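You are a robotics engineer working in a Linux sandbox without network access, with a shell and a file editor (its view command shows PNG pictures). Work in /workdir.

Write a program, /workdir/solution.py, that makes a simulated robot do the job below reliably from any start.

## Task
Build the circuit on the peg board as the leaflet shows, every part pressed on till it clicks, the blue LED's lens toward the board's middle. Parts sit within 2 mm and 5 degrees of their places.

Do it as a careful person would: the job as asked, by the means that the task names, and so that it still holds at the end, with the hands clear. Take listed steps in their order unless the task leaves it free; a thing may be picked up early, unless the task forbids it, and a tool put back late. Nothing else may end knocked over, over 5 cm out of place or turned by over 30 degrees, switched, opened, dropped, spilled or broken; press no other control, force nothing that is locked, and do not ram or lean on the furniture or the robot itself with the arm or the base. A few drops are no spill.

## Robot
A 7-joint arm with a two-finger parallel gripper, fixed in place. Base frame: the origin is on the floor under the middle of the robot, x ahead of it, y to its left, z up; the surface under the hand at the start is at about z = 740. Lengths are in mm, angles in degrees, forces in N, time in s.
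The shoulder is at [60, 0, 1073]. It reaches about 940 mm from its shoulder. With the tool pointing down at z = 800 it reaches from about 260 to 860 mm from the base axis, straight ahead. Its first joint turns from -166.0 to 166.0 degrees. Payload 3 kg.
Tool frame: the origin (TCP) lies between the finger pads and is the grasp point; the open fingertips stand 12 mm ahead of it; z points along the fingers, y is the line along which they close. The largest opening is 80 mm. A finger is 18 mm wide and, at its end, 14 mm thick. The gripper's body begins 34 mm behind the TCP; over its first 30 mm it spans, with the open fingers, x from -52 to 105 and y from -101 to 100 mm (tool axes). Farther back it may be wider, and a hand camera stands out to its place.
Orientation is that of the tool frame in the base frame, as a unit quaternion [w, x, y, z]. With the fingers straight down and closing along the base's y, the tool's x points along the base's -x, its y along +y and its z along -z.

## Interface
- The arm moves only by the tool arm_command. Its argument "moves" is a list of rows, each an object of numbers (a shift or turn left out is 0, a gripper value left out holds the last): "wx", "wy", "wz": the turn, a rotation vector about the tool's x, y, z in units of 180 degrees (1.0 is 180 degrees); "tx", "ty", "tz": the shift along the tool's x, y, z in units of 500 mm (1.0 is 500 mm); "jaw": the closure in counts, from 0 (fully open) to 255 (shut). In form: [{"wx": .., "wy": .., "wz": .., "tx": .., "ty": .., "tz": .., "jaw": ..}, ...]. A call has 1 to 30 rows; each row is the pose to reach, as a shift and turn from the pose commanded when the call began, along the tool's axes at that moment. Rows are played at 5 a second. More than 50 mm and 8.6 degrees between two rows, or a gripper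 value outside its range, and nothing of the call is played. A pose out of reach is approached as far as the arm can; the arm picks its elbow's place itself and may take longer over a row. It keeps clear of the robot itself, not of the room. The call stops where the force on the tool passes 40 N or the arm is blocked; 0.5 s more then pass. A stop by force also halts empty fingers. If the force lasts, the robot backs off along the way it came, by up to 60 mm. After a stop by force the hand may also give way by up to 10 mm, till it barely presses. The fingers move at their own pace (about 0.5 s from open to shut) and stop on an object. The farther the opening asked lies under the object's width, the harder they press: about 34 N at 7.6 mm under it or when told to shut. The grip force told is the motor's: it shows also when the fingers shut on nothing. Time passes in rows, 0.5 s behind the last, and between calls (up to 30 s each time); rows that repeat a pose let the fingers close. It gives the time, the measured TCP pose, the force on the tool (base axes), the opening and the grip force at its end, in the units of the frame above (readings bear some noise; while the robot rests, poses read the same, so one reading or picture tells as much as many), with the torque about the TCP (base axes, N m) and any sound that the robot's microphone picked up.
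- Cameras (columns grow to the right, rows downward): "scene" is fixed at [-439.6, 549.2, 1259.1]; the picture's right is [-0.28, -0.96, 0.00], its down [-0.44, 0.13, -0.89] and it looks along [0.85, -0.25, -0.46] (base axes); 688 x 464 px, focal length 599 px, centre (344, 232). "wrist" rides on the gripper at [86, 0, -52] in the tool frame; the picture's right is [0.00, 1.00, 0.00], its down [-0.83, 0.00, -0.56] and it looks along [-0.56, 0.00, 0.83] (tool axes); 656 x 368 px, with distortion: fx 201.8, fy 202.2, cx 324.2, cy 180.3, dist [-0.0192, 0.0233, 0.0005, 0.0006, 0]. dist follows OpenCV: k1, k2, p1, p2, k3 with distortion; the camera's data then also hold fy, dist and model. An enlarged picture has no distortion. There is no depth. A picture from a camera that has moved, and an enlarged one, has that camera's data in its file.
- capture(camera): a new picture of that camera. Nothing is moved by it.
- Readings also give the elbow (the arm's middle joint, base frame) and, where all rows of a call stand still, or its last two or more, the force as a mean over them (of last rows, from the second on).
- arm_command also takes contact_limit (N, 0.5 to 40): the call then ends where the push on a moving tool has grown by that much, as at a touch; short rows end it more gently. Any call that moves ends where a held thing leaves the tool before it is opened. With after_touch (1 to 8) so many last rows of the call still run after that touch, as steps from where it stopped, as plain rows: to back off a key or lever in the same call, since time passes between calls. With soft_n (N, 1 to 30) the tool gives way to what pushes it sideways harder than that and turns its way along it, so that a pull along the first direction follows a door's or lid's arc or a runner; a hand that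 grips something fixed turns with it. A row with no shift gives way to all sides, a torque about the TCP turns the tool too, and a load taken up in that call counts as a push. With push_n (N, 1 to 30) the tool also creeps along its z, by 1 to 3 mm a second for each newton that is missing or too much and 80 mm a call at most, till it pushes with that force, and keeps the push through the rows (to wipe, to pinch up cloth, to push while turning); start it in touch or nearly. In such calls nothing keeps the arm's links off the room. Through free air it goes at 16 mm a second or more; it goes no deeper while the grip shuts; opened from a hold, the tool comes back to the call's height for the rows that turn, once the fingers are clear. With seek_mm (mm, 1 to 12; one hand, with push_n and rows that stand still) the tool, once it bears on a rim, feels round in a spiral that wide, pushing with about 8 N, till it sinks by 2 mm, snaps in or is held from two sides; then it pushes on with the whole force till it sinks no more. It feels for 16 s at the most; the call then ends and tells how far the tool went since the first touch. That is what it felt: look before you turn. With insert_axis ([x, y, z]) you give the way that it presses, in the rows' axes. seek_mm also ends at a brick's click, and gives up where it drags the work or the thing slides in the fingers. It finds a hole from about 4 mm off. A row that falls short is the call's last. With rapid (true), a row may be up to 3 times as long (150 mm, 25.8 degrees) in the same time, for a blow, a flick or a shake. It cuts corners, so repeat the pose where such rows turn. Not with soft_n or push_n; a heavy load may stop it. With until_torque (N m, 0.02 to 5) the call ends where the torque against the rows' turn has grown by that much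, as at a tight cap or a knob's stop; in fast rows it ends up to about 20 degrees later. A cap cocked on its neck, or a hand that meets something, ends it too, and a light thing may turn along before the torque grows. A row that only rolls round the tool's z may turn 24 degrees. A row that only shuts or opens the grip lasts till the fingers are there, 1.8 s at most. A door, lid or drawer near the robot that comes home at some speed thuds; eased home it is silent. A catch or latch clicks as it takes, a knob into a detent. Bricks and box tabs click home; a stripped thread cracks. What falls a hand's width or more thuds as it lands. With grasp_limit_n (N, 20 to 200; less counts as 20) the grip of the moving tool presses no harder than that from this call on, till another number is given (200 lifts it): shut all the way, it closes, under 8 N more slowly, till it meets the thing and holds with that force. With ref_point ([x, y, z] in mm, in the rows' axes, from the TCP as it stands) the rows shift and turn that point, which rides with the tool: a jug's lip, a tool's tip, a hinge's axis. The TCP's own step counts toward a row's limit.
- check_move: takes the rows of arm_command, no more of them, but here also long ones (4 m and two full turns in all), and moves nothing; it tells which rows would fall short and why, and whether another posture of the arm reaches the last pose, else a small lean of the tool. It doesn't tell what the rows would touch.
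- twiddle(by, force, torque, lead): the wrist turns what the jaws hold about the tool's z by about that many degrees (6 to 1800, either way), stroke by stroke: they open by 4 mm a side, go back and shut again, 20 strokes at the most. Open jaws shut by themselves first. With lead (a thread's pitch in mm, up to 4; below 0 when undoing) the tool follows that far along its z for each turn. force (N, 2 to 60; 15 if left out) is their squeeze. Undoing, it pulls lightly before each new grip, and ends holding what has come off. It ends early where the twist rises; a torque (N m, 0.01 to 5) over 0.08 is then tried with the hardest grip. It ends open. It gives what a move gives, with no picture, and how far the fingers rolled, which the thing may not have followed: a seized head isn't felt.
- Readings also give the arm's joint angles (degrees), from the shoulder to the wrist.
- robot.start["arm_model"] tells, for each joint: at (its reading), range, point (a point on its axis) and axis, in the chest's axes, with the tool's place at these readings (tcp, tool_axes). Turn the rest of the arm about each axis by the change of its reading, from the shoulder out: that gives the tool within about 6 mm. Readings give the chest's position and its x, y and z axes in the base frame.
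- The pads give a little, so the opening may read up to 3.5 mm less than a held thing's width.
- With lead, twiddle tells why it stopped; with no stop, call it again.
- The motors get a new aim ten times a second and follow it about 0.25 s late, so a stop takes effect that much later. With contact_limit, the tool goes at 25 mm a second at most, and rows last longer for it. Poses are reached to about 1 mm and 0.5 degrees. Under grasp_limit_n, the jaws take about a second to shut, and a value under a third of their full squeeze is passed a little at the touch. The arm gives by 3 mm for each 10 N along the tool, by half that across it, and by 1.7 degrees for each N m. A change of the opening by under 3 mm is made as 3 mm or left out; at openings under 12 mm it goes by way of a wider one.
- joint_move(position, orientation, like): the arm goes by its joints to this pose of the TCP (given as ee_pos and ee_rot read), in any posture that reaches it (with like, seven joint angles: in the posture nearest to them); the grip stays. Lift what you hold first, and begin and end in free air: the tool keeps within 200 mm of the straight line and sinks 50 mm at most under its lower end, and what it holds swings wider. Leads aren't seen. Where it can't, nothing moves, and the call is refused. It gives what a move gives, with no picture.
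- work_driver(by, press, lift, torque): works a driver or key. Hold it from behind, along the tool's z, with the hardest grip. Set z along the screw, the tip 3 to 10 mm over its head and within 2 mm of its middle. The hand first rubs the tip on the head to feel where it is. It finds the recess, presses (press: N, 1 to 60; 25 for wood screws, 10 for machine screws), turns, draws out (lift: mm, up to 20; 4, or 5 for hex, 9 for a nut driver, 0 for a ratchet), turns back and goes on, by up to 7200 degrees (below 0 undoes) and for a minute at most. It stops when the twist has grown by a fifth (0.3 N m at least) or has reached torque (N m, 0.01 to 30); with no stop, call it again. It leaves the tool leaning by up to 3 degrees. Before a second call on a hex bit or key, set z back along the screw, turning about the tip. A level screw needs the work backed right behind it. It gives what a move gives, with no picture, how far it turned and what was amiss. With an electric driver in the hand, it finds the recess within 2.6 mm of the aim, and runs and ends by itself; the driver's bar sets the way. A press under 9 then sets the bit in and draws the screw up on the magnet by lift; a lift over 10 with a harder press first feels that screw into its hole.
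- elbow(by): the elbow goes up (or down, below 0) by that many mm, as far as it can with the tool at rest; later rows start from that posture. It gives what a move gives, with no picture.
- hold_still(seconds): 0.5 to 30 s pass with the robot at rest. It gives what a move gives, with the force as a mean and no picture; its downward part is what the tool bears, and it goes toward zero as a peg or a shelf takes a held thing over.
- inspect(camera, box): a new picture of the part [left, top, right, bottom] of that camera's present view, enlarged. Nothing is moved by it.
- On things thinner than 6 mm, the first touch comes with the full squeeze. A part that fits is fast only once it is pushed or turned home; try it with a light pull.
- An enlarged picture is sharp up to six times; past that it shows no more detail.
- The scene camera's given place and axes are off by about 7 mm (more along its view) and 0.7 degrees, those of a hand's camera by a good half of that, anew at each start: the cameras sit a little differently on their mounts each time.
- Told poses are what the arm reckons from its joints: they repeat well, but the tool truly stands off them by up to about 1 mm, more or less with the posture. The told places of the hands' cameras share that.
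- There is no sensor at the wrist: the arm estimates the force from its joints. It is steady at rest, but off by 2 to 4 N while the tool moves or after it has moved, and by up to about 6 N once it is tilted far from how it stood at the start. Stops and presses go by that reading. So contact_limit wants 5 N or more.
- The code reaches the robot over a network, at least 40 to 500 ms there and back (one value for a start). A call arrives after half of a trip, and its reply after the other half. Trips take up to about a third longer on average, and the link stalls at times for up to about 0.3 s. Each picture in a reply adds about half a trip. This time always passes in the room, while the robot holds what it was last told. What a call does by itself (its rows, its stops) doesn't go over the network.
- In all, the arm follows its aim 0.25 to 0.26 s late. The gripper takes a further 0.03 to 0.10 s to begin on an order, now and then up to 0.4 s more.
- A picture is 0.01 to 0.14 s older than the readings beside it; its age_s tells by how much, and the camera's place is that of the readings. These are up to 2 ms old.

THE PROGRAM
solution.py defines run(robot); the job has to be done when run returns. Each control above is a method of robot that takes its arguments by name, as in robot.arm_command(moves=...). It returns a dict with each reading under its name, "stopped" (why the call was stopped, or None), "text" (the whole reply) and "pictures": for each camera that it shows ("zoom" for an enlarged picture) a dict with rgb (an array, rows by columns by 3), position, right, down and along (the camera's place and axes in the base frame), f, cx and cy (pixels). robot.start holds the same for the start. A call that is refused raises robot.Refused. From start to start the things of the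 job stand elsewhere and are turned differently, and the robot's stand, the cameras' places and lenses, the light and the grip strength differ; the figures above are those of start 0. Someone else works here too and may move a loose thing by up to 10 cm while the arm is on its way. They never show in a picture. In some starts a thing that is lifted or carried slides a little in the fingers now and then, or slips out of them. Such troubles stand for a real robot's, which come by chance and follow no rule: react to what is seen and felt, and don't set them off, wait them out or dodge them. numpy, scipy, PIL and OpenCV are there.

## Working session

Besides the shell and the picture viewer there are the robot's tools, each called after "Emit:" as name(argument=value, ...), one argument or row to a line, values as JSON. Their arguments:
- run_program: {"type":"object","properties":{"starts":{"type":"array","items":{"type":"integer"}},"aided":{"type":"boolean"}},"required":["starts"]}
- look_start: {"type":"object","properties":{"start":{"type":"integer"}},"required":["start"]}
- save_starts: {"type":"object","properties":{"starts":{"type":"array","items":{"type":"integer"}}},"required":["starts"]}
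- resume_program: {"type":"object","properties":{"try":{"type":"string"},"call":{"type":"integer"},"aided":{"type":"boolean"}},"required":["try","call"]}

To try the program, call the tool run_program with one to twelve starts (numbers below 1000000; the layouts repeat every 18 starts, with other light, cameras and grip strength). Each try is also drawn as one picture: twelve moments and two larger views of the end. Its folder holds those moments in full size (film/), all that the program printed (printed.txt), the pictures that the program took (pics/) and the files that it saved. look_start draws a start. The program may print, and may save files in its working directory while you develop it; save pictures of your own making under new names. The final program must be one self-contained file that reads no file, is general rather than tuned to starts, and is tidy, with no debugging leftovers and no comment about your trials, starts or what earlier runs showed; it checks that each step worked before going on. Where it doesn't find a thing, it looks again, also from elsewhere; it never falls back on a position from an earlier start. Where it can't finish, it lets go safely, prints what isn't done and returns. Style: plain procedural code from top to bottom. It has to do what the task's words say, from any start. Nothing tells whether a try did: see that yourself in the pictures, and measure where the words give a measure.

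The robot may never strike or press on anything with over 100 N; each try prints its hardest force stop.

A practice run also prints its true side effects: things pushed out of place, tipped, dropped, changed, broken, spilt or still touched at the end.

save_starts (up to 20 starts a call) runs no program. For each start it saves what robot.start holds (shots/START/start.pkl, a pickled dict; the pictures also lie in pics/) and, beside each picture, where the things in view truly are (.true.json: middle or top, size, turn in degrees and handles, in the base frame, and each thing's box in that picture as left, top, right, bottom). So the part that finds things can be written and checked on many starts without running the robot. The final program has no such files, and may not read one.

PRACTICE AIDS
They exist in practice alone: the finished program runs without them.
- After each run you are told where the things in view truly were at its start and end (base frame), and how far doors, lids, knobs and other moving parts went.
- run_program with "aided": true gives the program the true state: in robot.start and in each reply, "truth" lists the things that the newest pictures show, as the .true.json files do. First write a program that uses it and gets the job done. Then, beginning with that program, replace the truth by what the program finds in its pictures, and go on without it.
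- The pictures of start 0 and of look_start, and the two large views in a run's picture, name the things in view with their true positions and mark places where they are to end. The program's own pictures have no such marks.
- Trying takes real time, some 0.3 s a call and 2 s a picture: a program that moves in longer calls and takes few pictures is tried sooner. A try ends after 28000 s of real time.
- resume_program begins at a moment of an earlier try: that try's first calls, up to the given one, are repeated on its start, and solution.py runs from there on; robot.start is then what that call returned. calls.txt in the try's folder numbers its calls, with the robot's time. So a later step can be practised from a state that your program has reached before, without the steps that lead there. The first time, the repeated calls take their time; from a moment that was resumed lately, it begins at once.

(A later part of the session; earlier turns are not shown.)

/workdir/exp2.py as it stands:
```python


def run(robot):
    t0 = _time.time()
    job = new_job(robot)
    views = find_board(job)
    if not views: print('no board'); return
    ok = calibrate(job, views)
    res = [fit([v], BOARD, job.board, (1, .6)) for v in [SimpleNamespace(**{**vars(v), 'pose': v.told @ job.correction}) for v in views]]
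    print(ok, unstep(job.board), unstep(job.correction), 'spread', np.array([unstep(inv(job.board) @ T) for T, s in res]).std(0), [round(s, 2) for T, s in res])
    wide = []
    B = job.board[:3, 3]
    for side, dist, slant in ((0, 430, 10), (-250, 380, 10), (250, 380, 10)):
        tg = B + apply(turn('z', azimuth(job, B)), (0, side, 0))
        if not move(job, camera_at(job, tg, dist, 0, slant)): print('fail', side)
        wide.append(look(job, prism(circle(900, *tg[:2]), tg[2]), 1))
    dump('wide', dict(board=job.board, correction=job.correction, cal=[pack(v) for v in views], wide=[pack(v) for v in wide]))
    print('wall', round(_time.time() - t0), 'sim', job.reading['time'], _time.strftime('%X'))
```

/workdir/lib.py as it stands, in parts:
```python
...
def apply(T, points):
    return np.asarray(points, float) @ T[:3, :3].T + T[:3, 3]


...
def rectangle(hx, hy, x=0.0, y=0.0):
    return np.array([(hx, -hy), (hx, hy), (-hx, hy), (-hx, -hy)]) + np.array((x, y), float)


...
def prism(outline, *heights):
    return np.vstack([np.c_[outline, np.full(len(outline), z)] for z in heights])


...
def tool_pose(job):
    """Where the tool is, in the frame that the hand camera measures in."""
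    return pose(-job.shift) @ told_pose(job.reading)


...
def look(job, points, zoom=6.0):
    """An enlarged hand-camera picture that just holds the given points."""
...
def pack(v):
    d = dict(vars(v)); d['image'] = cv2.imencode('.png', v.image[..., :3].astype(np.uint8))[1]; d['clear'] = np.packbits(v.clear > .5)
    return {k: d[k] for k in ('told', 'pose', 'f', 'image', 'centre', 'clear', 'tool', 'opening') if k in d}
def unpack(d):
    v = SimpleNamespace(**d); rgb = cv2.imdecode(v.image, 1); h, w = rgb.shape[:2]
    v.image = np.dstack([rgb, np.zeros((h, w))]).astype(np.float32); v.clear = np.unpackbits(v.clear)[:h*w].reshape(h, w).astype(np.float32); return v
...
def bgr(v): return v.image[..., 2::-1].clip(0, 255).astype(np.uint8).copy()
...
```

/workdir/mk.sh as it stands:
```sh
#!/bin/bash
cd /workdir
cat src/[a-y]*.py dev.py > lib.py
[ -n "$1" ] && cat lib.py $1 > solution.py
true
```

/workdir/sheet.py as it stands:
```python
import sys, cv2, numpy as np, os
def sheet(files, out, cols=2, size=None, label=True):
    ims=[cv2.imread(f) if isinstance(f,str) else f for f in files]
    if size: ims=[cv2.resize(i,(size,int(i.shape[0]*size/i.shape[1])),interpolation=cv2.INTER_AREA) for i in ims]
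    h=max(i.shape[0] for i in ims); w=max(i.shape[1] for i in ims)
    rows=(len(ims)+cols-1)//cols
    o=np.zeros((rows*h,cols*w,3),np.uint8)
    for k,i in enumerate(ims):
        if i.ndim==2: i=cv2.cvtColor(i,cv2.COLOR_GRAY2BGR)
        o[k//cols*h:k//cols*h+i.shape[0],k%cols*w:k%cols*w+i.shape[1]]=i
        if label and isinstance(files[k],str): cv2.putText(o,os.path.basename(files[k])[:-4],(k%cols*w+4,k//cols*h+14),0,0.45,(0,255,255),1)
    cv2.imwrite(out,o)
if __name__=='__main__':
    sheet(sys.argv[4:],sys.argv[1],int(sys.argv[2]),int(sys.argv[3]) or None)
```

Emit:
run_program(
  starts=[0,1,2,3,4,5],
)

```text
start 0: the program ran to its end; ended at 45 s after 21 calls; force stops 0; side effects: none; picture: runs/009_start0/film.png
truly, at the start (base frame, mm): peg board middle [408.0, 313.0, 750.0], turned 54.0 degrees; battery block middle [268.0, 640.0, 757.0], turned -47.0 degrees; six-stud link middle [249.0, 557.0, 751.0], turned -47.0 degrees; six-stud link middle [217.0, 529.0, 751.0], turned -49.0 degrees; three-stud link middle [356.0, 514.0, 751.0], turned -131.0 degrees; three-stud link middle [195.0, 484.0, 751.0], turned 152.0 degrees; three-stud link middle [117.0, 513.0, 751.0], turned -50.0 degrees; two-stud link middle [147.0, 409.0, 751.0], turned -154.0 degrees; two-stud link middle [85.0, 495.0, 751.0], turned 140.0 degrees; two-stud link middle [120.0, 443.0, 751.0], turned 32.0 degrees; two-stud link middle [304.0, 575.0, 751.0], turned -1.0 degrees; slide switch module middle [675.0, 68.0, 751.0], turned -44.0 degrees; fuse module middle [617.0, -61.0, 748.0], turned -13.0 degrees; resistor module middle [565.0, 103.0, 751.0], turned -68.0 degrees; resistor module middle [637.0, 31.0, 751.0], turned -41.0 degrees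; resistor module middle [604.0, 198.0, 749.0], turned -46.0 degrees
truly, at the end (base frame, mm): peg board middle [408.0, 313.0, 750.0], turned 54.0 degrees; battery block middle [268.0, 640.0, 757.0], turned -47.0 degrees; six-stud link middle [249.0, 557.0, 751.0], turned -47.0 degrees; six-stud link middle [217.0, 529.0, 751.0], turned -49.0 degrees; three-stud link middle [356.0, 514.0, 751.0], turned -131.0 degrees; three-stud link middle [195.0, 484.0, 751.0], turned 152.0 degrees; three-stud link middle [117.0, 513.0, 751.0], turned -50.0 degrees; two-stud link middle [147.0, 409.0, 751.0], turned -154.0 degrees; two-stud link middle [85.0, 495.0, 751.0], turned 140.0 degrees; two-stud link middle [120.0, 443.0, 751.0], turned 32.0 degrees; two-stud link middle [304.0, 575.0, 751.0], turned -1.0 degrees; slide switch module middle [675.0, 68.0, 751.0], turned -44.0 degrees; fuse module middle [617.0, -61.0, 748.0], turned -13.0 degrees; resistor module middle [565.0, 103.0, 751.0], turned -68.0 degrees; resistor module middle [637.0, 31.0, 751.0], turned -41.0 degrees; resistor module middle [604.0, 198.0, 749.0], turned -46.0 degrees
True [408.02 313.39 753.3   -0.07  -0.05  53.63] [ 1.93  2.41  1.11 -0.52  0.25 -0.08] spread [0.11 0.05 0.16 0.05 0.04 0.01] [np.float64(0.98), np.float64(0.92), np.float64(0.99), np.float64(0.99), np.float64(0.97), np.float64(0.99)]
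wall 49 sim 44.4 22:09:49

start 1: the program ran to its end; ended at 37 s after 21 calls; force stops 0; side effects: none; picture: runs/009_start1/film.png
truly, at the start (base frame, mm): peg board middle [540.0, 75.0, 750.0], turned -90.0 degrees; battery block middle [645.0, 436.0, 757.0], turned -6.0 degrees; six-stud link middle [557.0, 394.0, 751.0], turned -93.0 degrees; six-stud link middle [514.0, 397.0, 751.0], turned -95.0 degrees; three-stud link middle [476.0, 453.0, 751.0], turned -97.0 degrees; three-stud link middle [466.0, 349.0, 751.0], turned -99.0 degrees; three-stud link middle [433.0, 457.0, 751.0], turned -96.0 degrees; two-stud link middle [415.0, 391.0, 751.0], turned -167.0 degrees; two-stud link middle [390.0, 459.0, 751.0], turned -99.0 degrees; two-stud link middle [585.0, 282.0, 749.0], turned -110.0 degrees; two-stud link middle [665.0, 357.0, 751.0], turned -24.0 degrees; slide switch module middle [495.0, -330.0, 749.0], turned -145.0 degrees; fuse module middle [397.0, -292.0, 749.0], turned -144.0 degrees; resistor module middle [405.0, -136.0, 749.0], turned 108.0 degrees; resistor module middle [469.0, -166.0, 751.0], turned -74.0 degrees; resistor module middle [511.0, -243.0, 751.0], turned 10.0 degrees
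truly, at the end (base frame, mm): peg board middle [595.0, 85.0, 750.0], turned -90.0 degrees; battery block middle [645.0, 436.0, 757.0], turned -6.0 degrees; six-stud link middle [557.0, 394.0, 751.0], turned -93.0 degrees; six-stud link middle [514.0, 397.0, 751.0], turned -95.0 degrees; three-stud link middle [476.0, 453.0, 751.0], turned -97.0 degrees; three-stud link middle [466.0, 349.0, 751.0], turned -99.0 degrees; three-stud link middle [433.0, 457.0, 751.0], turned -96.0 degrees; two-stud link middle [415.0, 391.0, 751.0], turned -167.0 degrees; two-stud link middle [390.0, 459.0, 751.0], turned -99.0 degrees; two-stud link middle [585.0, 282.0, 749.0], turned -110.0 degrees; two-stud link middle [665.0, 357.0, 751.0], turned -24.0 degrees; slide switch module middle [495.0, -330.0, 749.0], turned -145.0 degrees; fuse module middle [397.0, -292.0, 749.0], turned -144.0 degrees; resistor module middle [405.0, -136.0, 749.0], turned 108.0 degrees; resistor module middle [469.0, -166.0, 751.0], turned -74.0 degrees; resistor module middle [511.0, -243.0, 751.0], turned 10.0 degrees
True [539.34  74.68 753.86   0.01   0.03 -89.94] [ 1.08  0.9  -3.37  0.32 -0.15 -0.2 ] spread [0.32 0.08 0.14 0.04 0.08 0.01] [np.float64(0.99), np.float64(0.96), np.float64(0.99), np.float64(0.99), np.float64(0.98), np.float64(0.12)]
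wall 49 sim 36.7 22:09:50

start 2: the program ran to its end; ended at 34 s after 21 calls; force stops 0; side effects: none; picture: runs/009_start2/film.png
truly, at the start (base frame, mm): peg board middle [372.0, 437.0, 750.0], turned -139.0 degrees; battery block middle [204.0, 760.0, 757.0], turned -39.0 degrees; six-stud link middle [197.0, 676.0, 751.0], turned -39.0 degrees; six-stud link middle [169.0, 643.0, 751.0], turned -41.0 degrees; three-stud link middle [102.0, 645.0, 751.0], turned -43.0 degrees; three-stud link middle [149.0, 563.0, 751.0], turned 173.0 degrees; three-stud link middle [300.0, 584.0, 745.0], turned -135.0 degrees; two-stud link middle [335.0, 663.0, 749.0], turned 157.0 degrees; two-stud link middle [74.0, 549.0, 751.0], turned -76.0 degrees; two-stud link middle [122.0, 513.0, 751.0], turned -45.0 degrees; two-stud link middle [295.0, 717.0, 751.0], turned 101.0 degrees; slide switch module middle [639.0, 174.0, 751.0], turned -44.0 degrees; fuse module middle [551.0, 83.0, 751.0], turned 141.0 degrees; resistor module middle [444.0, 230.0, 748.0], turned -48.0 degrees; resistor module middle [602.0, 137.0, 751.0], turned -41.0 degrees; resistor module middle [600.0, 288.0, 751.0], turned -42.0 degrees
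truly, at the end (base frame, mm): peg board middle [372.0, 437.0, 750.0], turned -139.0 degrees; battery block middle [204.0, 760.0, 757.0], turned -39.0 degrees; six-stud link middle [197.0, 676.0, 751.0], turned -39.0 degrees; six-stud link middle [169.0, 643.0, 751.0], turned -41.0 degrees; three-stud link middle [102.0, 645.0, 751.0], turned -43.0 degrees; three-stud link middle [149.0, 563.0, 751.0], turned 173.0 degrees; three-stud link middle [300.0, 584.0, 745.0], turned -135.0 degrees; two-stud link middle [335.0, 663.0, 749.0], turned 157.0 degrees; two-stud link middle [74.0, 549.0, 751.0], turned -76.0 degrees; two-stud link middle [122.0, 513.0, 751.0], turned -45.0 degrees; two-stud link middle [295.0, 717.0, 751.0], turned 101.0 degrees; slide switch module middle [639.0, 174.0, 751.0], turned -44.0 degrees; fuse module middle [551.0, 83.0, 751.0], turned 141.0 degrees; resistor module middle [444.0, 230.0, 748.0], turned -48.0 degrees; resistor module middle [602.0, 137.0, 751.0], turned -41.0 degrees; resistor module middle [600.0, 288.0, 751.0], turned -42.0 degrees
True [ 373.08  436.19  754.11    0.18    0.08 -139.66] [-0.91 -1.39  3.87  0.1  -0.12  0.17] spread [0.11 0.08 0.2  0.04 0.05 0.03] [np.float64(0.96), np.float64(0.97), np.float64(0.97), np.float64(0.97), np.float64(0.98), np.float64(0.97)]
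wall 38 sim 34.2 22:10:05

start 3: the program ran to its end; ended at 35 s after 21 calls; force stops 0; side effects: none; picture: runs/009_start3/film.png
truly, at the start (base frame, mm): peg board middle [561.0, 32.0, 750.0], turned -89.0 degrees; battery block middle [634.0, 400.0, 757.0], turned 87.0 degrees; six-stud link middle [576.0, 368.0, 751.0], turned -87.0 degrees; six-stud link middle [526.0, 337.0, 751.0], turned -91.0 degrees; three-stud link middle [484.0, 389.0, 751.0], turned -93.0 degrees; three-stud link middle [504.0, 231.0, 751.0], turned 9.0 degrees; three-stud link middle [441.0, 390.0, 751.0], turned -92.0 degrees; two-stud link middle [432.0, 254.0, 751.0], turned 87.0 degrees; two-stud link middle [398.0, 389.0, 751.0], turned -95.0 degrees; two-stud link middle [399.0, 329.0, 751.0], turned 178.0 degrees; two-stud link middle [429.0, 300.0, 751.0], turned -178.0 degrees; slide switch module middle [550.0, -331.0, 751.0], turned -88.0 degrees; fuse module middle [415.0, -367.0, 749.0], turned -84.0 degrees; resistor module middle [417.0, -168.0, 749.0], turned -14.0 degrees; resistor module middle [501.0, -390.0, 748.0], turned 101.0 degrees; resistor module middle [602.0, -222.0, 751.0], turned -86.0 degrees
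truly, at the end (base frame, mm): peg board middle [561.0, 32.0, 750.0], turned -89.0 degrees; battery block middle [634.0, 400.0, 757.0], turned 87.0 degrees; six-stud link middle [576.0, 368.0, 751.0], turned -87.0 degrees; six-stud link middle [526.0, 337.0, 751.0], turned -91.0 degrees; three-stud link middle [484.0, 389.0, 751.0], turned -93.0 degrees; three-stud link middle [504.0, 231.0, 751.0], turned 9.0 degrees; three-stud link middle [441.0, 390.0, 751.0], turned -92.0 degrees; two-stud link middle [432.0, 254.0, 751.0], turned 87.0 degrees; two-stud link middle [398.0, 389.0, 751.0], turned -95.0 degrees; two-stud link middle [399.0, 329.0, 751.0], turned 178.0 degrees; two-stud link middle [429.0, 300.0, 751.0], turned -178.0 degrees; slide switch module middle [550.0, -331.0, 751.0], turned -88.0 degrees; fuse module middle [415.0, -367.0, 749.0], turned -84.0 degrees; resistor module middle [417.0, -168.0, 749.0], turned -14.0 degrees; resistor module middle [501.0, -390.0, 748.0], turned 101.0 degrees; resistor module middle [602.0, -222.0, 751.0], turned -86.0 degrees
True [559.32  31.8  752.71  -0.08   0.05 -88.66] [-3.31 -0.71  8.64 -0.03  0.09 -0.41] spread [0.07 0.07 0.05 0.07 0.05 0.02] [np.float64(0.98), np.float64(0.94), np.float64(1.0), np.float64(0.97), np.float64(0.98), np.float64(0.98)]
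wall 39 sim 35.2 22:10:05

start 4: the program ran to its end; ended at 38 s after 21 calls; force stops 0; side effects: none; picture: runs/009_start4/film.png
truly, at the start (base frame, mm): peg board middle [409.0, 456.0, 750.0], turned -48.0 degrees; battery block middle [289.0, 700.0, 757.0], turned 85.0 degrees; six-stud link middle [204.0, 663.0, 751.0], turned -43.0 degrees; six-stud link middle [173.0, 633.0, 751.0], turned -45.0 degrees; three-stud link middle [106.0, 639.0, 751.0], turned -47.0 degrees; three-stud link middle [180.0, 566.0, 751.0], turned -49.0 degrees; three-stud link middle [76.0, 609.0, 751.0], turned -46.0 degrees; two-stud link middle [148.0, 537.0, 751.0], turned -46.0 degrees; two-stud link middle [47.0, 577.0, 751.0], turned -49.0 degrees; two-stud link middle [117.0, 506.0, 751.0], turned -49.0 degrees; two-stud link middle [249.0, 559.0, 751.0], turned -136.0 degrees; slide switch module middle [639.0, 174.0, 751.0], turned -44.0 degrees; fuse module middle [576.0, 58.0, 749.0], turned 154.0 degrees; resistor module middle [440.0, 187.0, 749.0], turned -156.0 degrees; resistor module middle [602.0, 136.0, 751.0], turned -41.0 degrees; resistor module middle [691.0, 307.0, 749.0], turned 49.0 degrees
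truly, at the end (base frame, mm): peg board middle [409.0, 456.0, 750.0], turned -48.0 degrees; battery block middle [289.0, 700.0, 757.0], turned 85.0 degrees; six-stud link middle [204.0, 663.0, 751.0], turned -43.0 degrees; six-stud link middle [173.0, 633.0, 751.0], turned -45.0 degrees; three-stud link middle [106.0, 639.0, 751.0], turned -47.0 degrees; three-stud link middle [180.0, 566.0, 751.0], turned -49.0 degrees; three-stud link middle [76.0, 609.0, 751.0], turned -46.0 degrees; two-stud link middle [148.0, 537.0, 751.0], turned -46.0 degrees; two-stud link middle [47.0, 577.0, 751.0], turned -49.0 degrees; two-stud link middle [117.0, 506.0, 751.0], turned -49.0 degrees; two-stud link middle [249.0, 559.0, 751.0], turned -136.0 degrees; slide switch module middle [639.0, 174.0, 751.0], turned -44.0 degrees; fuse module middle [576.0, 58.0, 749.0], turned 154.0 degrees; resistor module middle [440.0, 187.0, 749.0], turned -156.0 degrees; resistor module middle [602.0, 136.0, 751.0], turned -41.0 degrees; resistor module middle [691.0, 307.0, 749.0], turned 49.0 degrees
True [409.61 456.46 753.45   0.02  -0.04 -48.37] [-0.81 -2.57 -3.31 -0.23  0.11 -0.03] spread [0.08 0.11 0.09 0.04 0.04 0.02] [np.float64(0.99), np.float64(0.97), np.float64(0.99), np.float64(0.99), np.float64(0.98), np.float64(0.99)]
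wall 47 sim 38.0 22:09:47

start 5: the program ran to its end; ended at 35 s after 21 calls; force stops 0; side effects: none; picture: runs/009_start5/film.png
truly, at the start (base frame, mm): peg board middle [438.0, 295.0, 750.0], turned 39.0 degrees; battery block middle [264.0, 685.0, 757.0], turned 59.0 degrees; six-stud link middle [230.0, 572.0, 751.0], turned -50.0 degrees; six-stud link middle [196.0, 546.0, 751.0], turned -52.0 degrees; three-stud link middle [131.0, 561.0, 751.0], turned -54.0 degrees; three-stud link middle [307.0, 424.0, 745.0], turned -30.0 degrees; three-stud link middle [96.0, 535.0, 751.0], turned -53.0 degrees; two-stud link middle [193.0, 473.0, 751.0], turned -141.0 degrees; two-stud link middle [83.0, 485.0, 751.0], turned -172.0 degrees; two-stud link middle [352.0, 529.0, 751.0], turned 44.0 degrees; two-stud link middle [286.0, 563.0, 751.0], turned -82.0 degrees; slide switch module middle [646.0, 94.0, 751.0], turned -33.0 degrees; fuse module middle [628.0, -22.0, 751.0], turned -38.0 degrees; resistor module middle [507.0, 37.0, 749.0], turned 98.0 degrees; resistor module middle [659.0, 21.0, 751.0], turned -32.0 degrees; resistor module middle [632.0, 170.0, 751.0], turned -32.0 degrees
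truly, at the end (base frame, mm): peg board middle [438.0, 295.0, 750.0], turned 39.0 degrees; battery block middle [264.0, 685.0, 757.0], turned 59.0 degrees; six-stud link middle [230.0, 572.0, 751.0], turned -50.0 degrees; six-stud link middle [196.0, 546.0, 751.0], turned -52.0 degrees; three-stud link middle [131.0, 561.0, 751.0], turned -54.0 degrees; three-stud link middle [307.0, 424.0, 745.0], turned -30.0 degrees; three-stud link middle [96.0, 535.0, 751.0], turned -53.0 degrees; two-stud link middle [193.0, 473.0, 751.0], turned -141.0 degrees; two-stud link middle [83.0, 485.0, 751.0], turned -172.0 degrees; two-stud link middle [352.0, 529.0, 751.0], turned 44.0 degrees; two-stud link middle [286.0, 563.0, 751.0], turned -82.0 degrees; slide switch module middle [646.0, 94.0, 751.0], turned -33.0 degrees; fuse module middle [628.0, -22.0, 751.0], turned -38.0 degrees; resistor module middle [507.0, 37.0, 749.0], turned 98.0 degrees; resistor module middle [659.0, 21.0, 751.0], turned -32.0 degrees; resistor module middle [632.0, 170.0, 751.0], turned -32.0 degrees
True [437.23 295.33 752.68  -0.    -0.    38.56] [-4.86 -5.53  3.91  0.01 -0.09  0.35] spread [0.09 0.09 0.2  0.1  0.06 0.02] [np.float64(0.99), np.float64(0.93), np.float64(0.99), np.float64(0.99), np.float64(0.98), np.float64(0.98)]
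wall 44 sim 35.3 22:09:43
```

```bash
ls /workdir/runs
```

```text
002_start1
003_start0
004_start0
005_start0
006_start0
007_start0
008_start0
009_start0
009_start1
009_start2
009_start3
009_start4
009_start5
```

```bash
cd /workdir && cat runs/009_start1/calls.txt | cut -c1-150 | tail -12; python3 -c "
from lib import *
import pickle
from sheet import sheet
ims=[]
for s in range(0,4):
    d=pickle.load(open(f'runs/009_start{s}/wide.pkl','rb'))
    ims+=[bgr(unpack(v)) for v in d['wide']]
d=pickle.load(open(f'runs/009_start1/wide.pkl','rb'))
ims+=[bgr(unpack(v)) for v in d['cal'][3:]]
sheet(ims,'view/a.png',3)
"
```

```text
10 16.9 s inspect
11 21.9 s arm_command
12 24.4 s arm_command
13 24.5 s inspect
14 27.9 s arm_command
15 28.0 s inspect
16 30.6 s arm_command
17 30.7 s inspect
18 33.0 s arm_command
19 33.2 s inspect
20 36.7 s arm_command
21 36.8 s inspect
```

View /workdir/view/a.png

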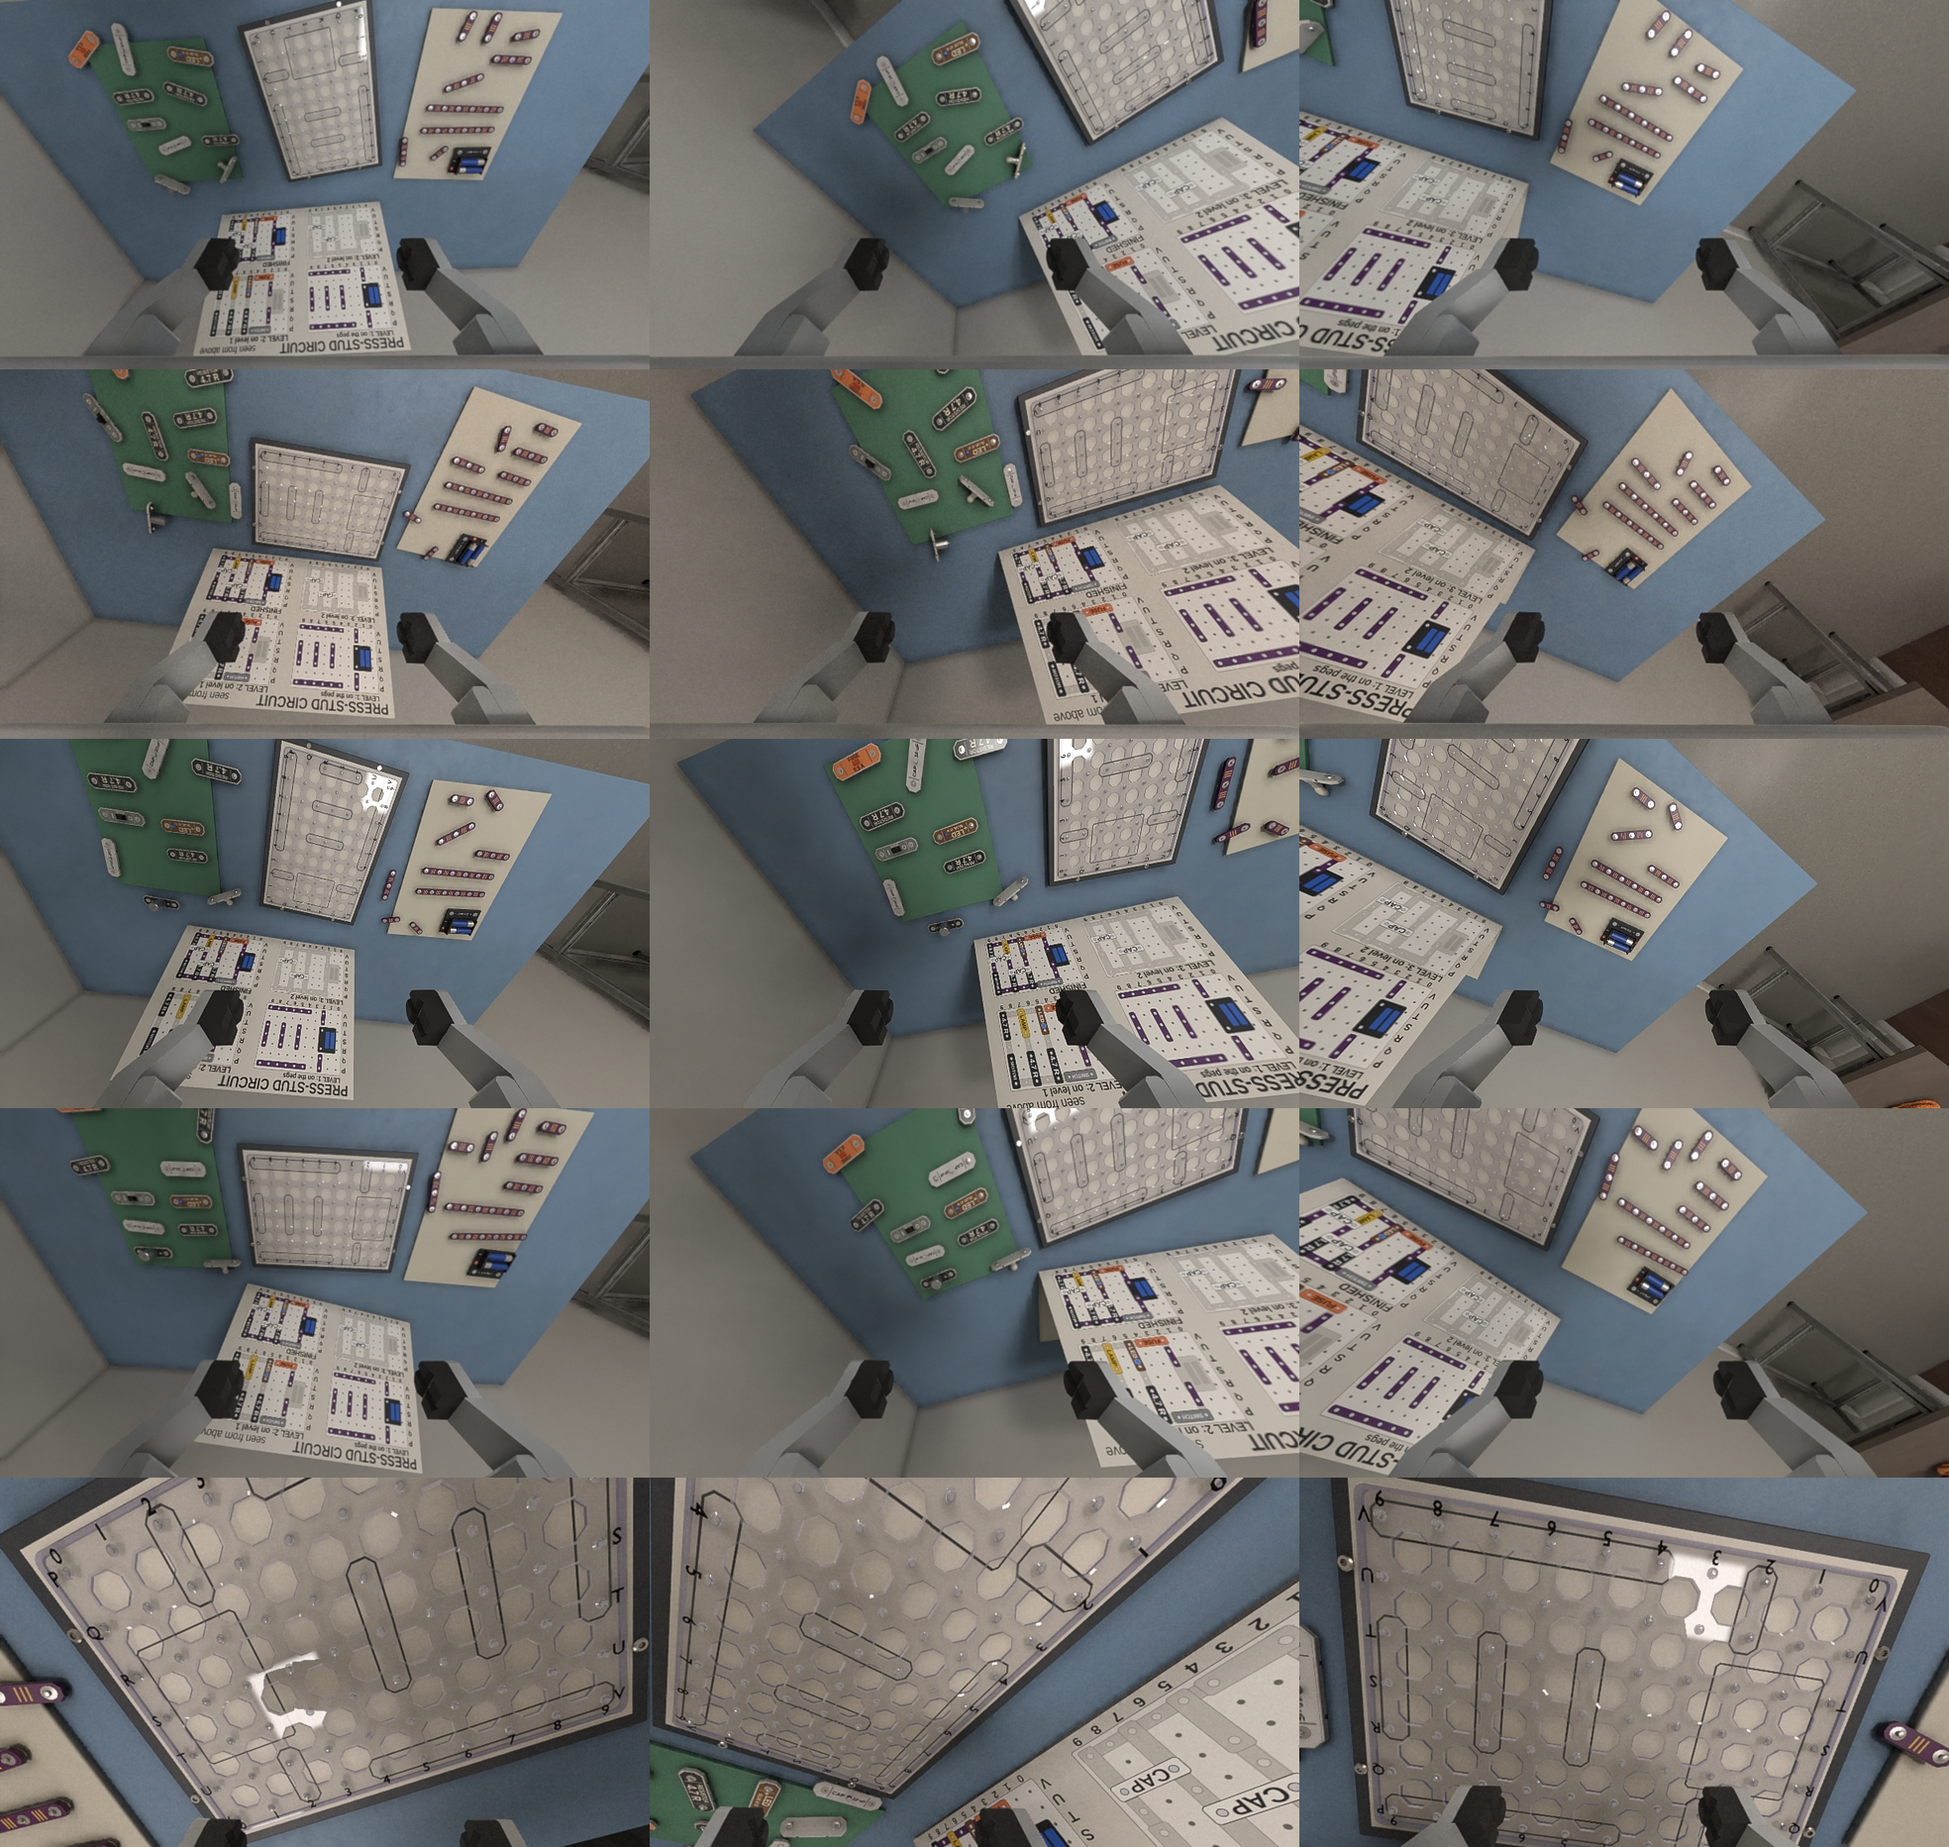

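```bash
cd /workdir && python3 - <<'E'
s=open('exp2.py').read()
s=s.replace("((0, 430, 10), (-250, 380, 10), (250, 380, 10))","((0, 430, 10), (-250, 400, 10), (250, 400, 10))").replace("(0, side, 0))","(-70, side, 0))")
s=s.replace("    wide = []\n","    wide = []\n    fingers = look(job, apply(tool_pose(job), prism(rectangle(12, 62), 14, -25)))\n")
s=s.replace("dict(board=job.board,","dict(fingers=pack(fingers), board=job.board,")
s=s.replace("[round(s, 2) for T, s in res]","np.array([s for T, s in res])")
open('exp2.py','w').write(s)
E
./mk.sh exp2.py
```

```text
(no output)
```

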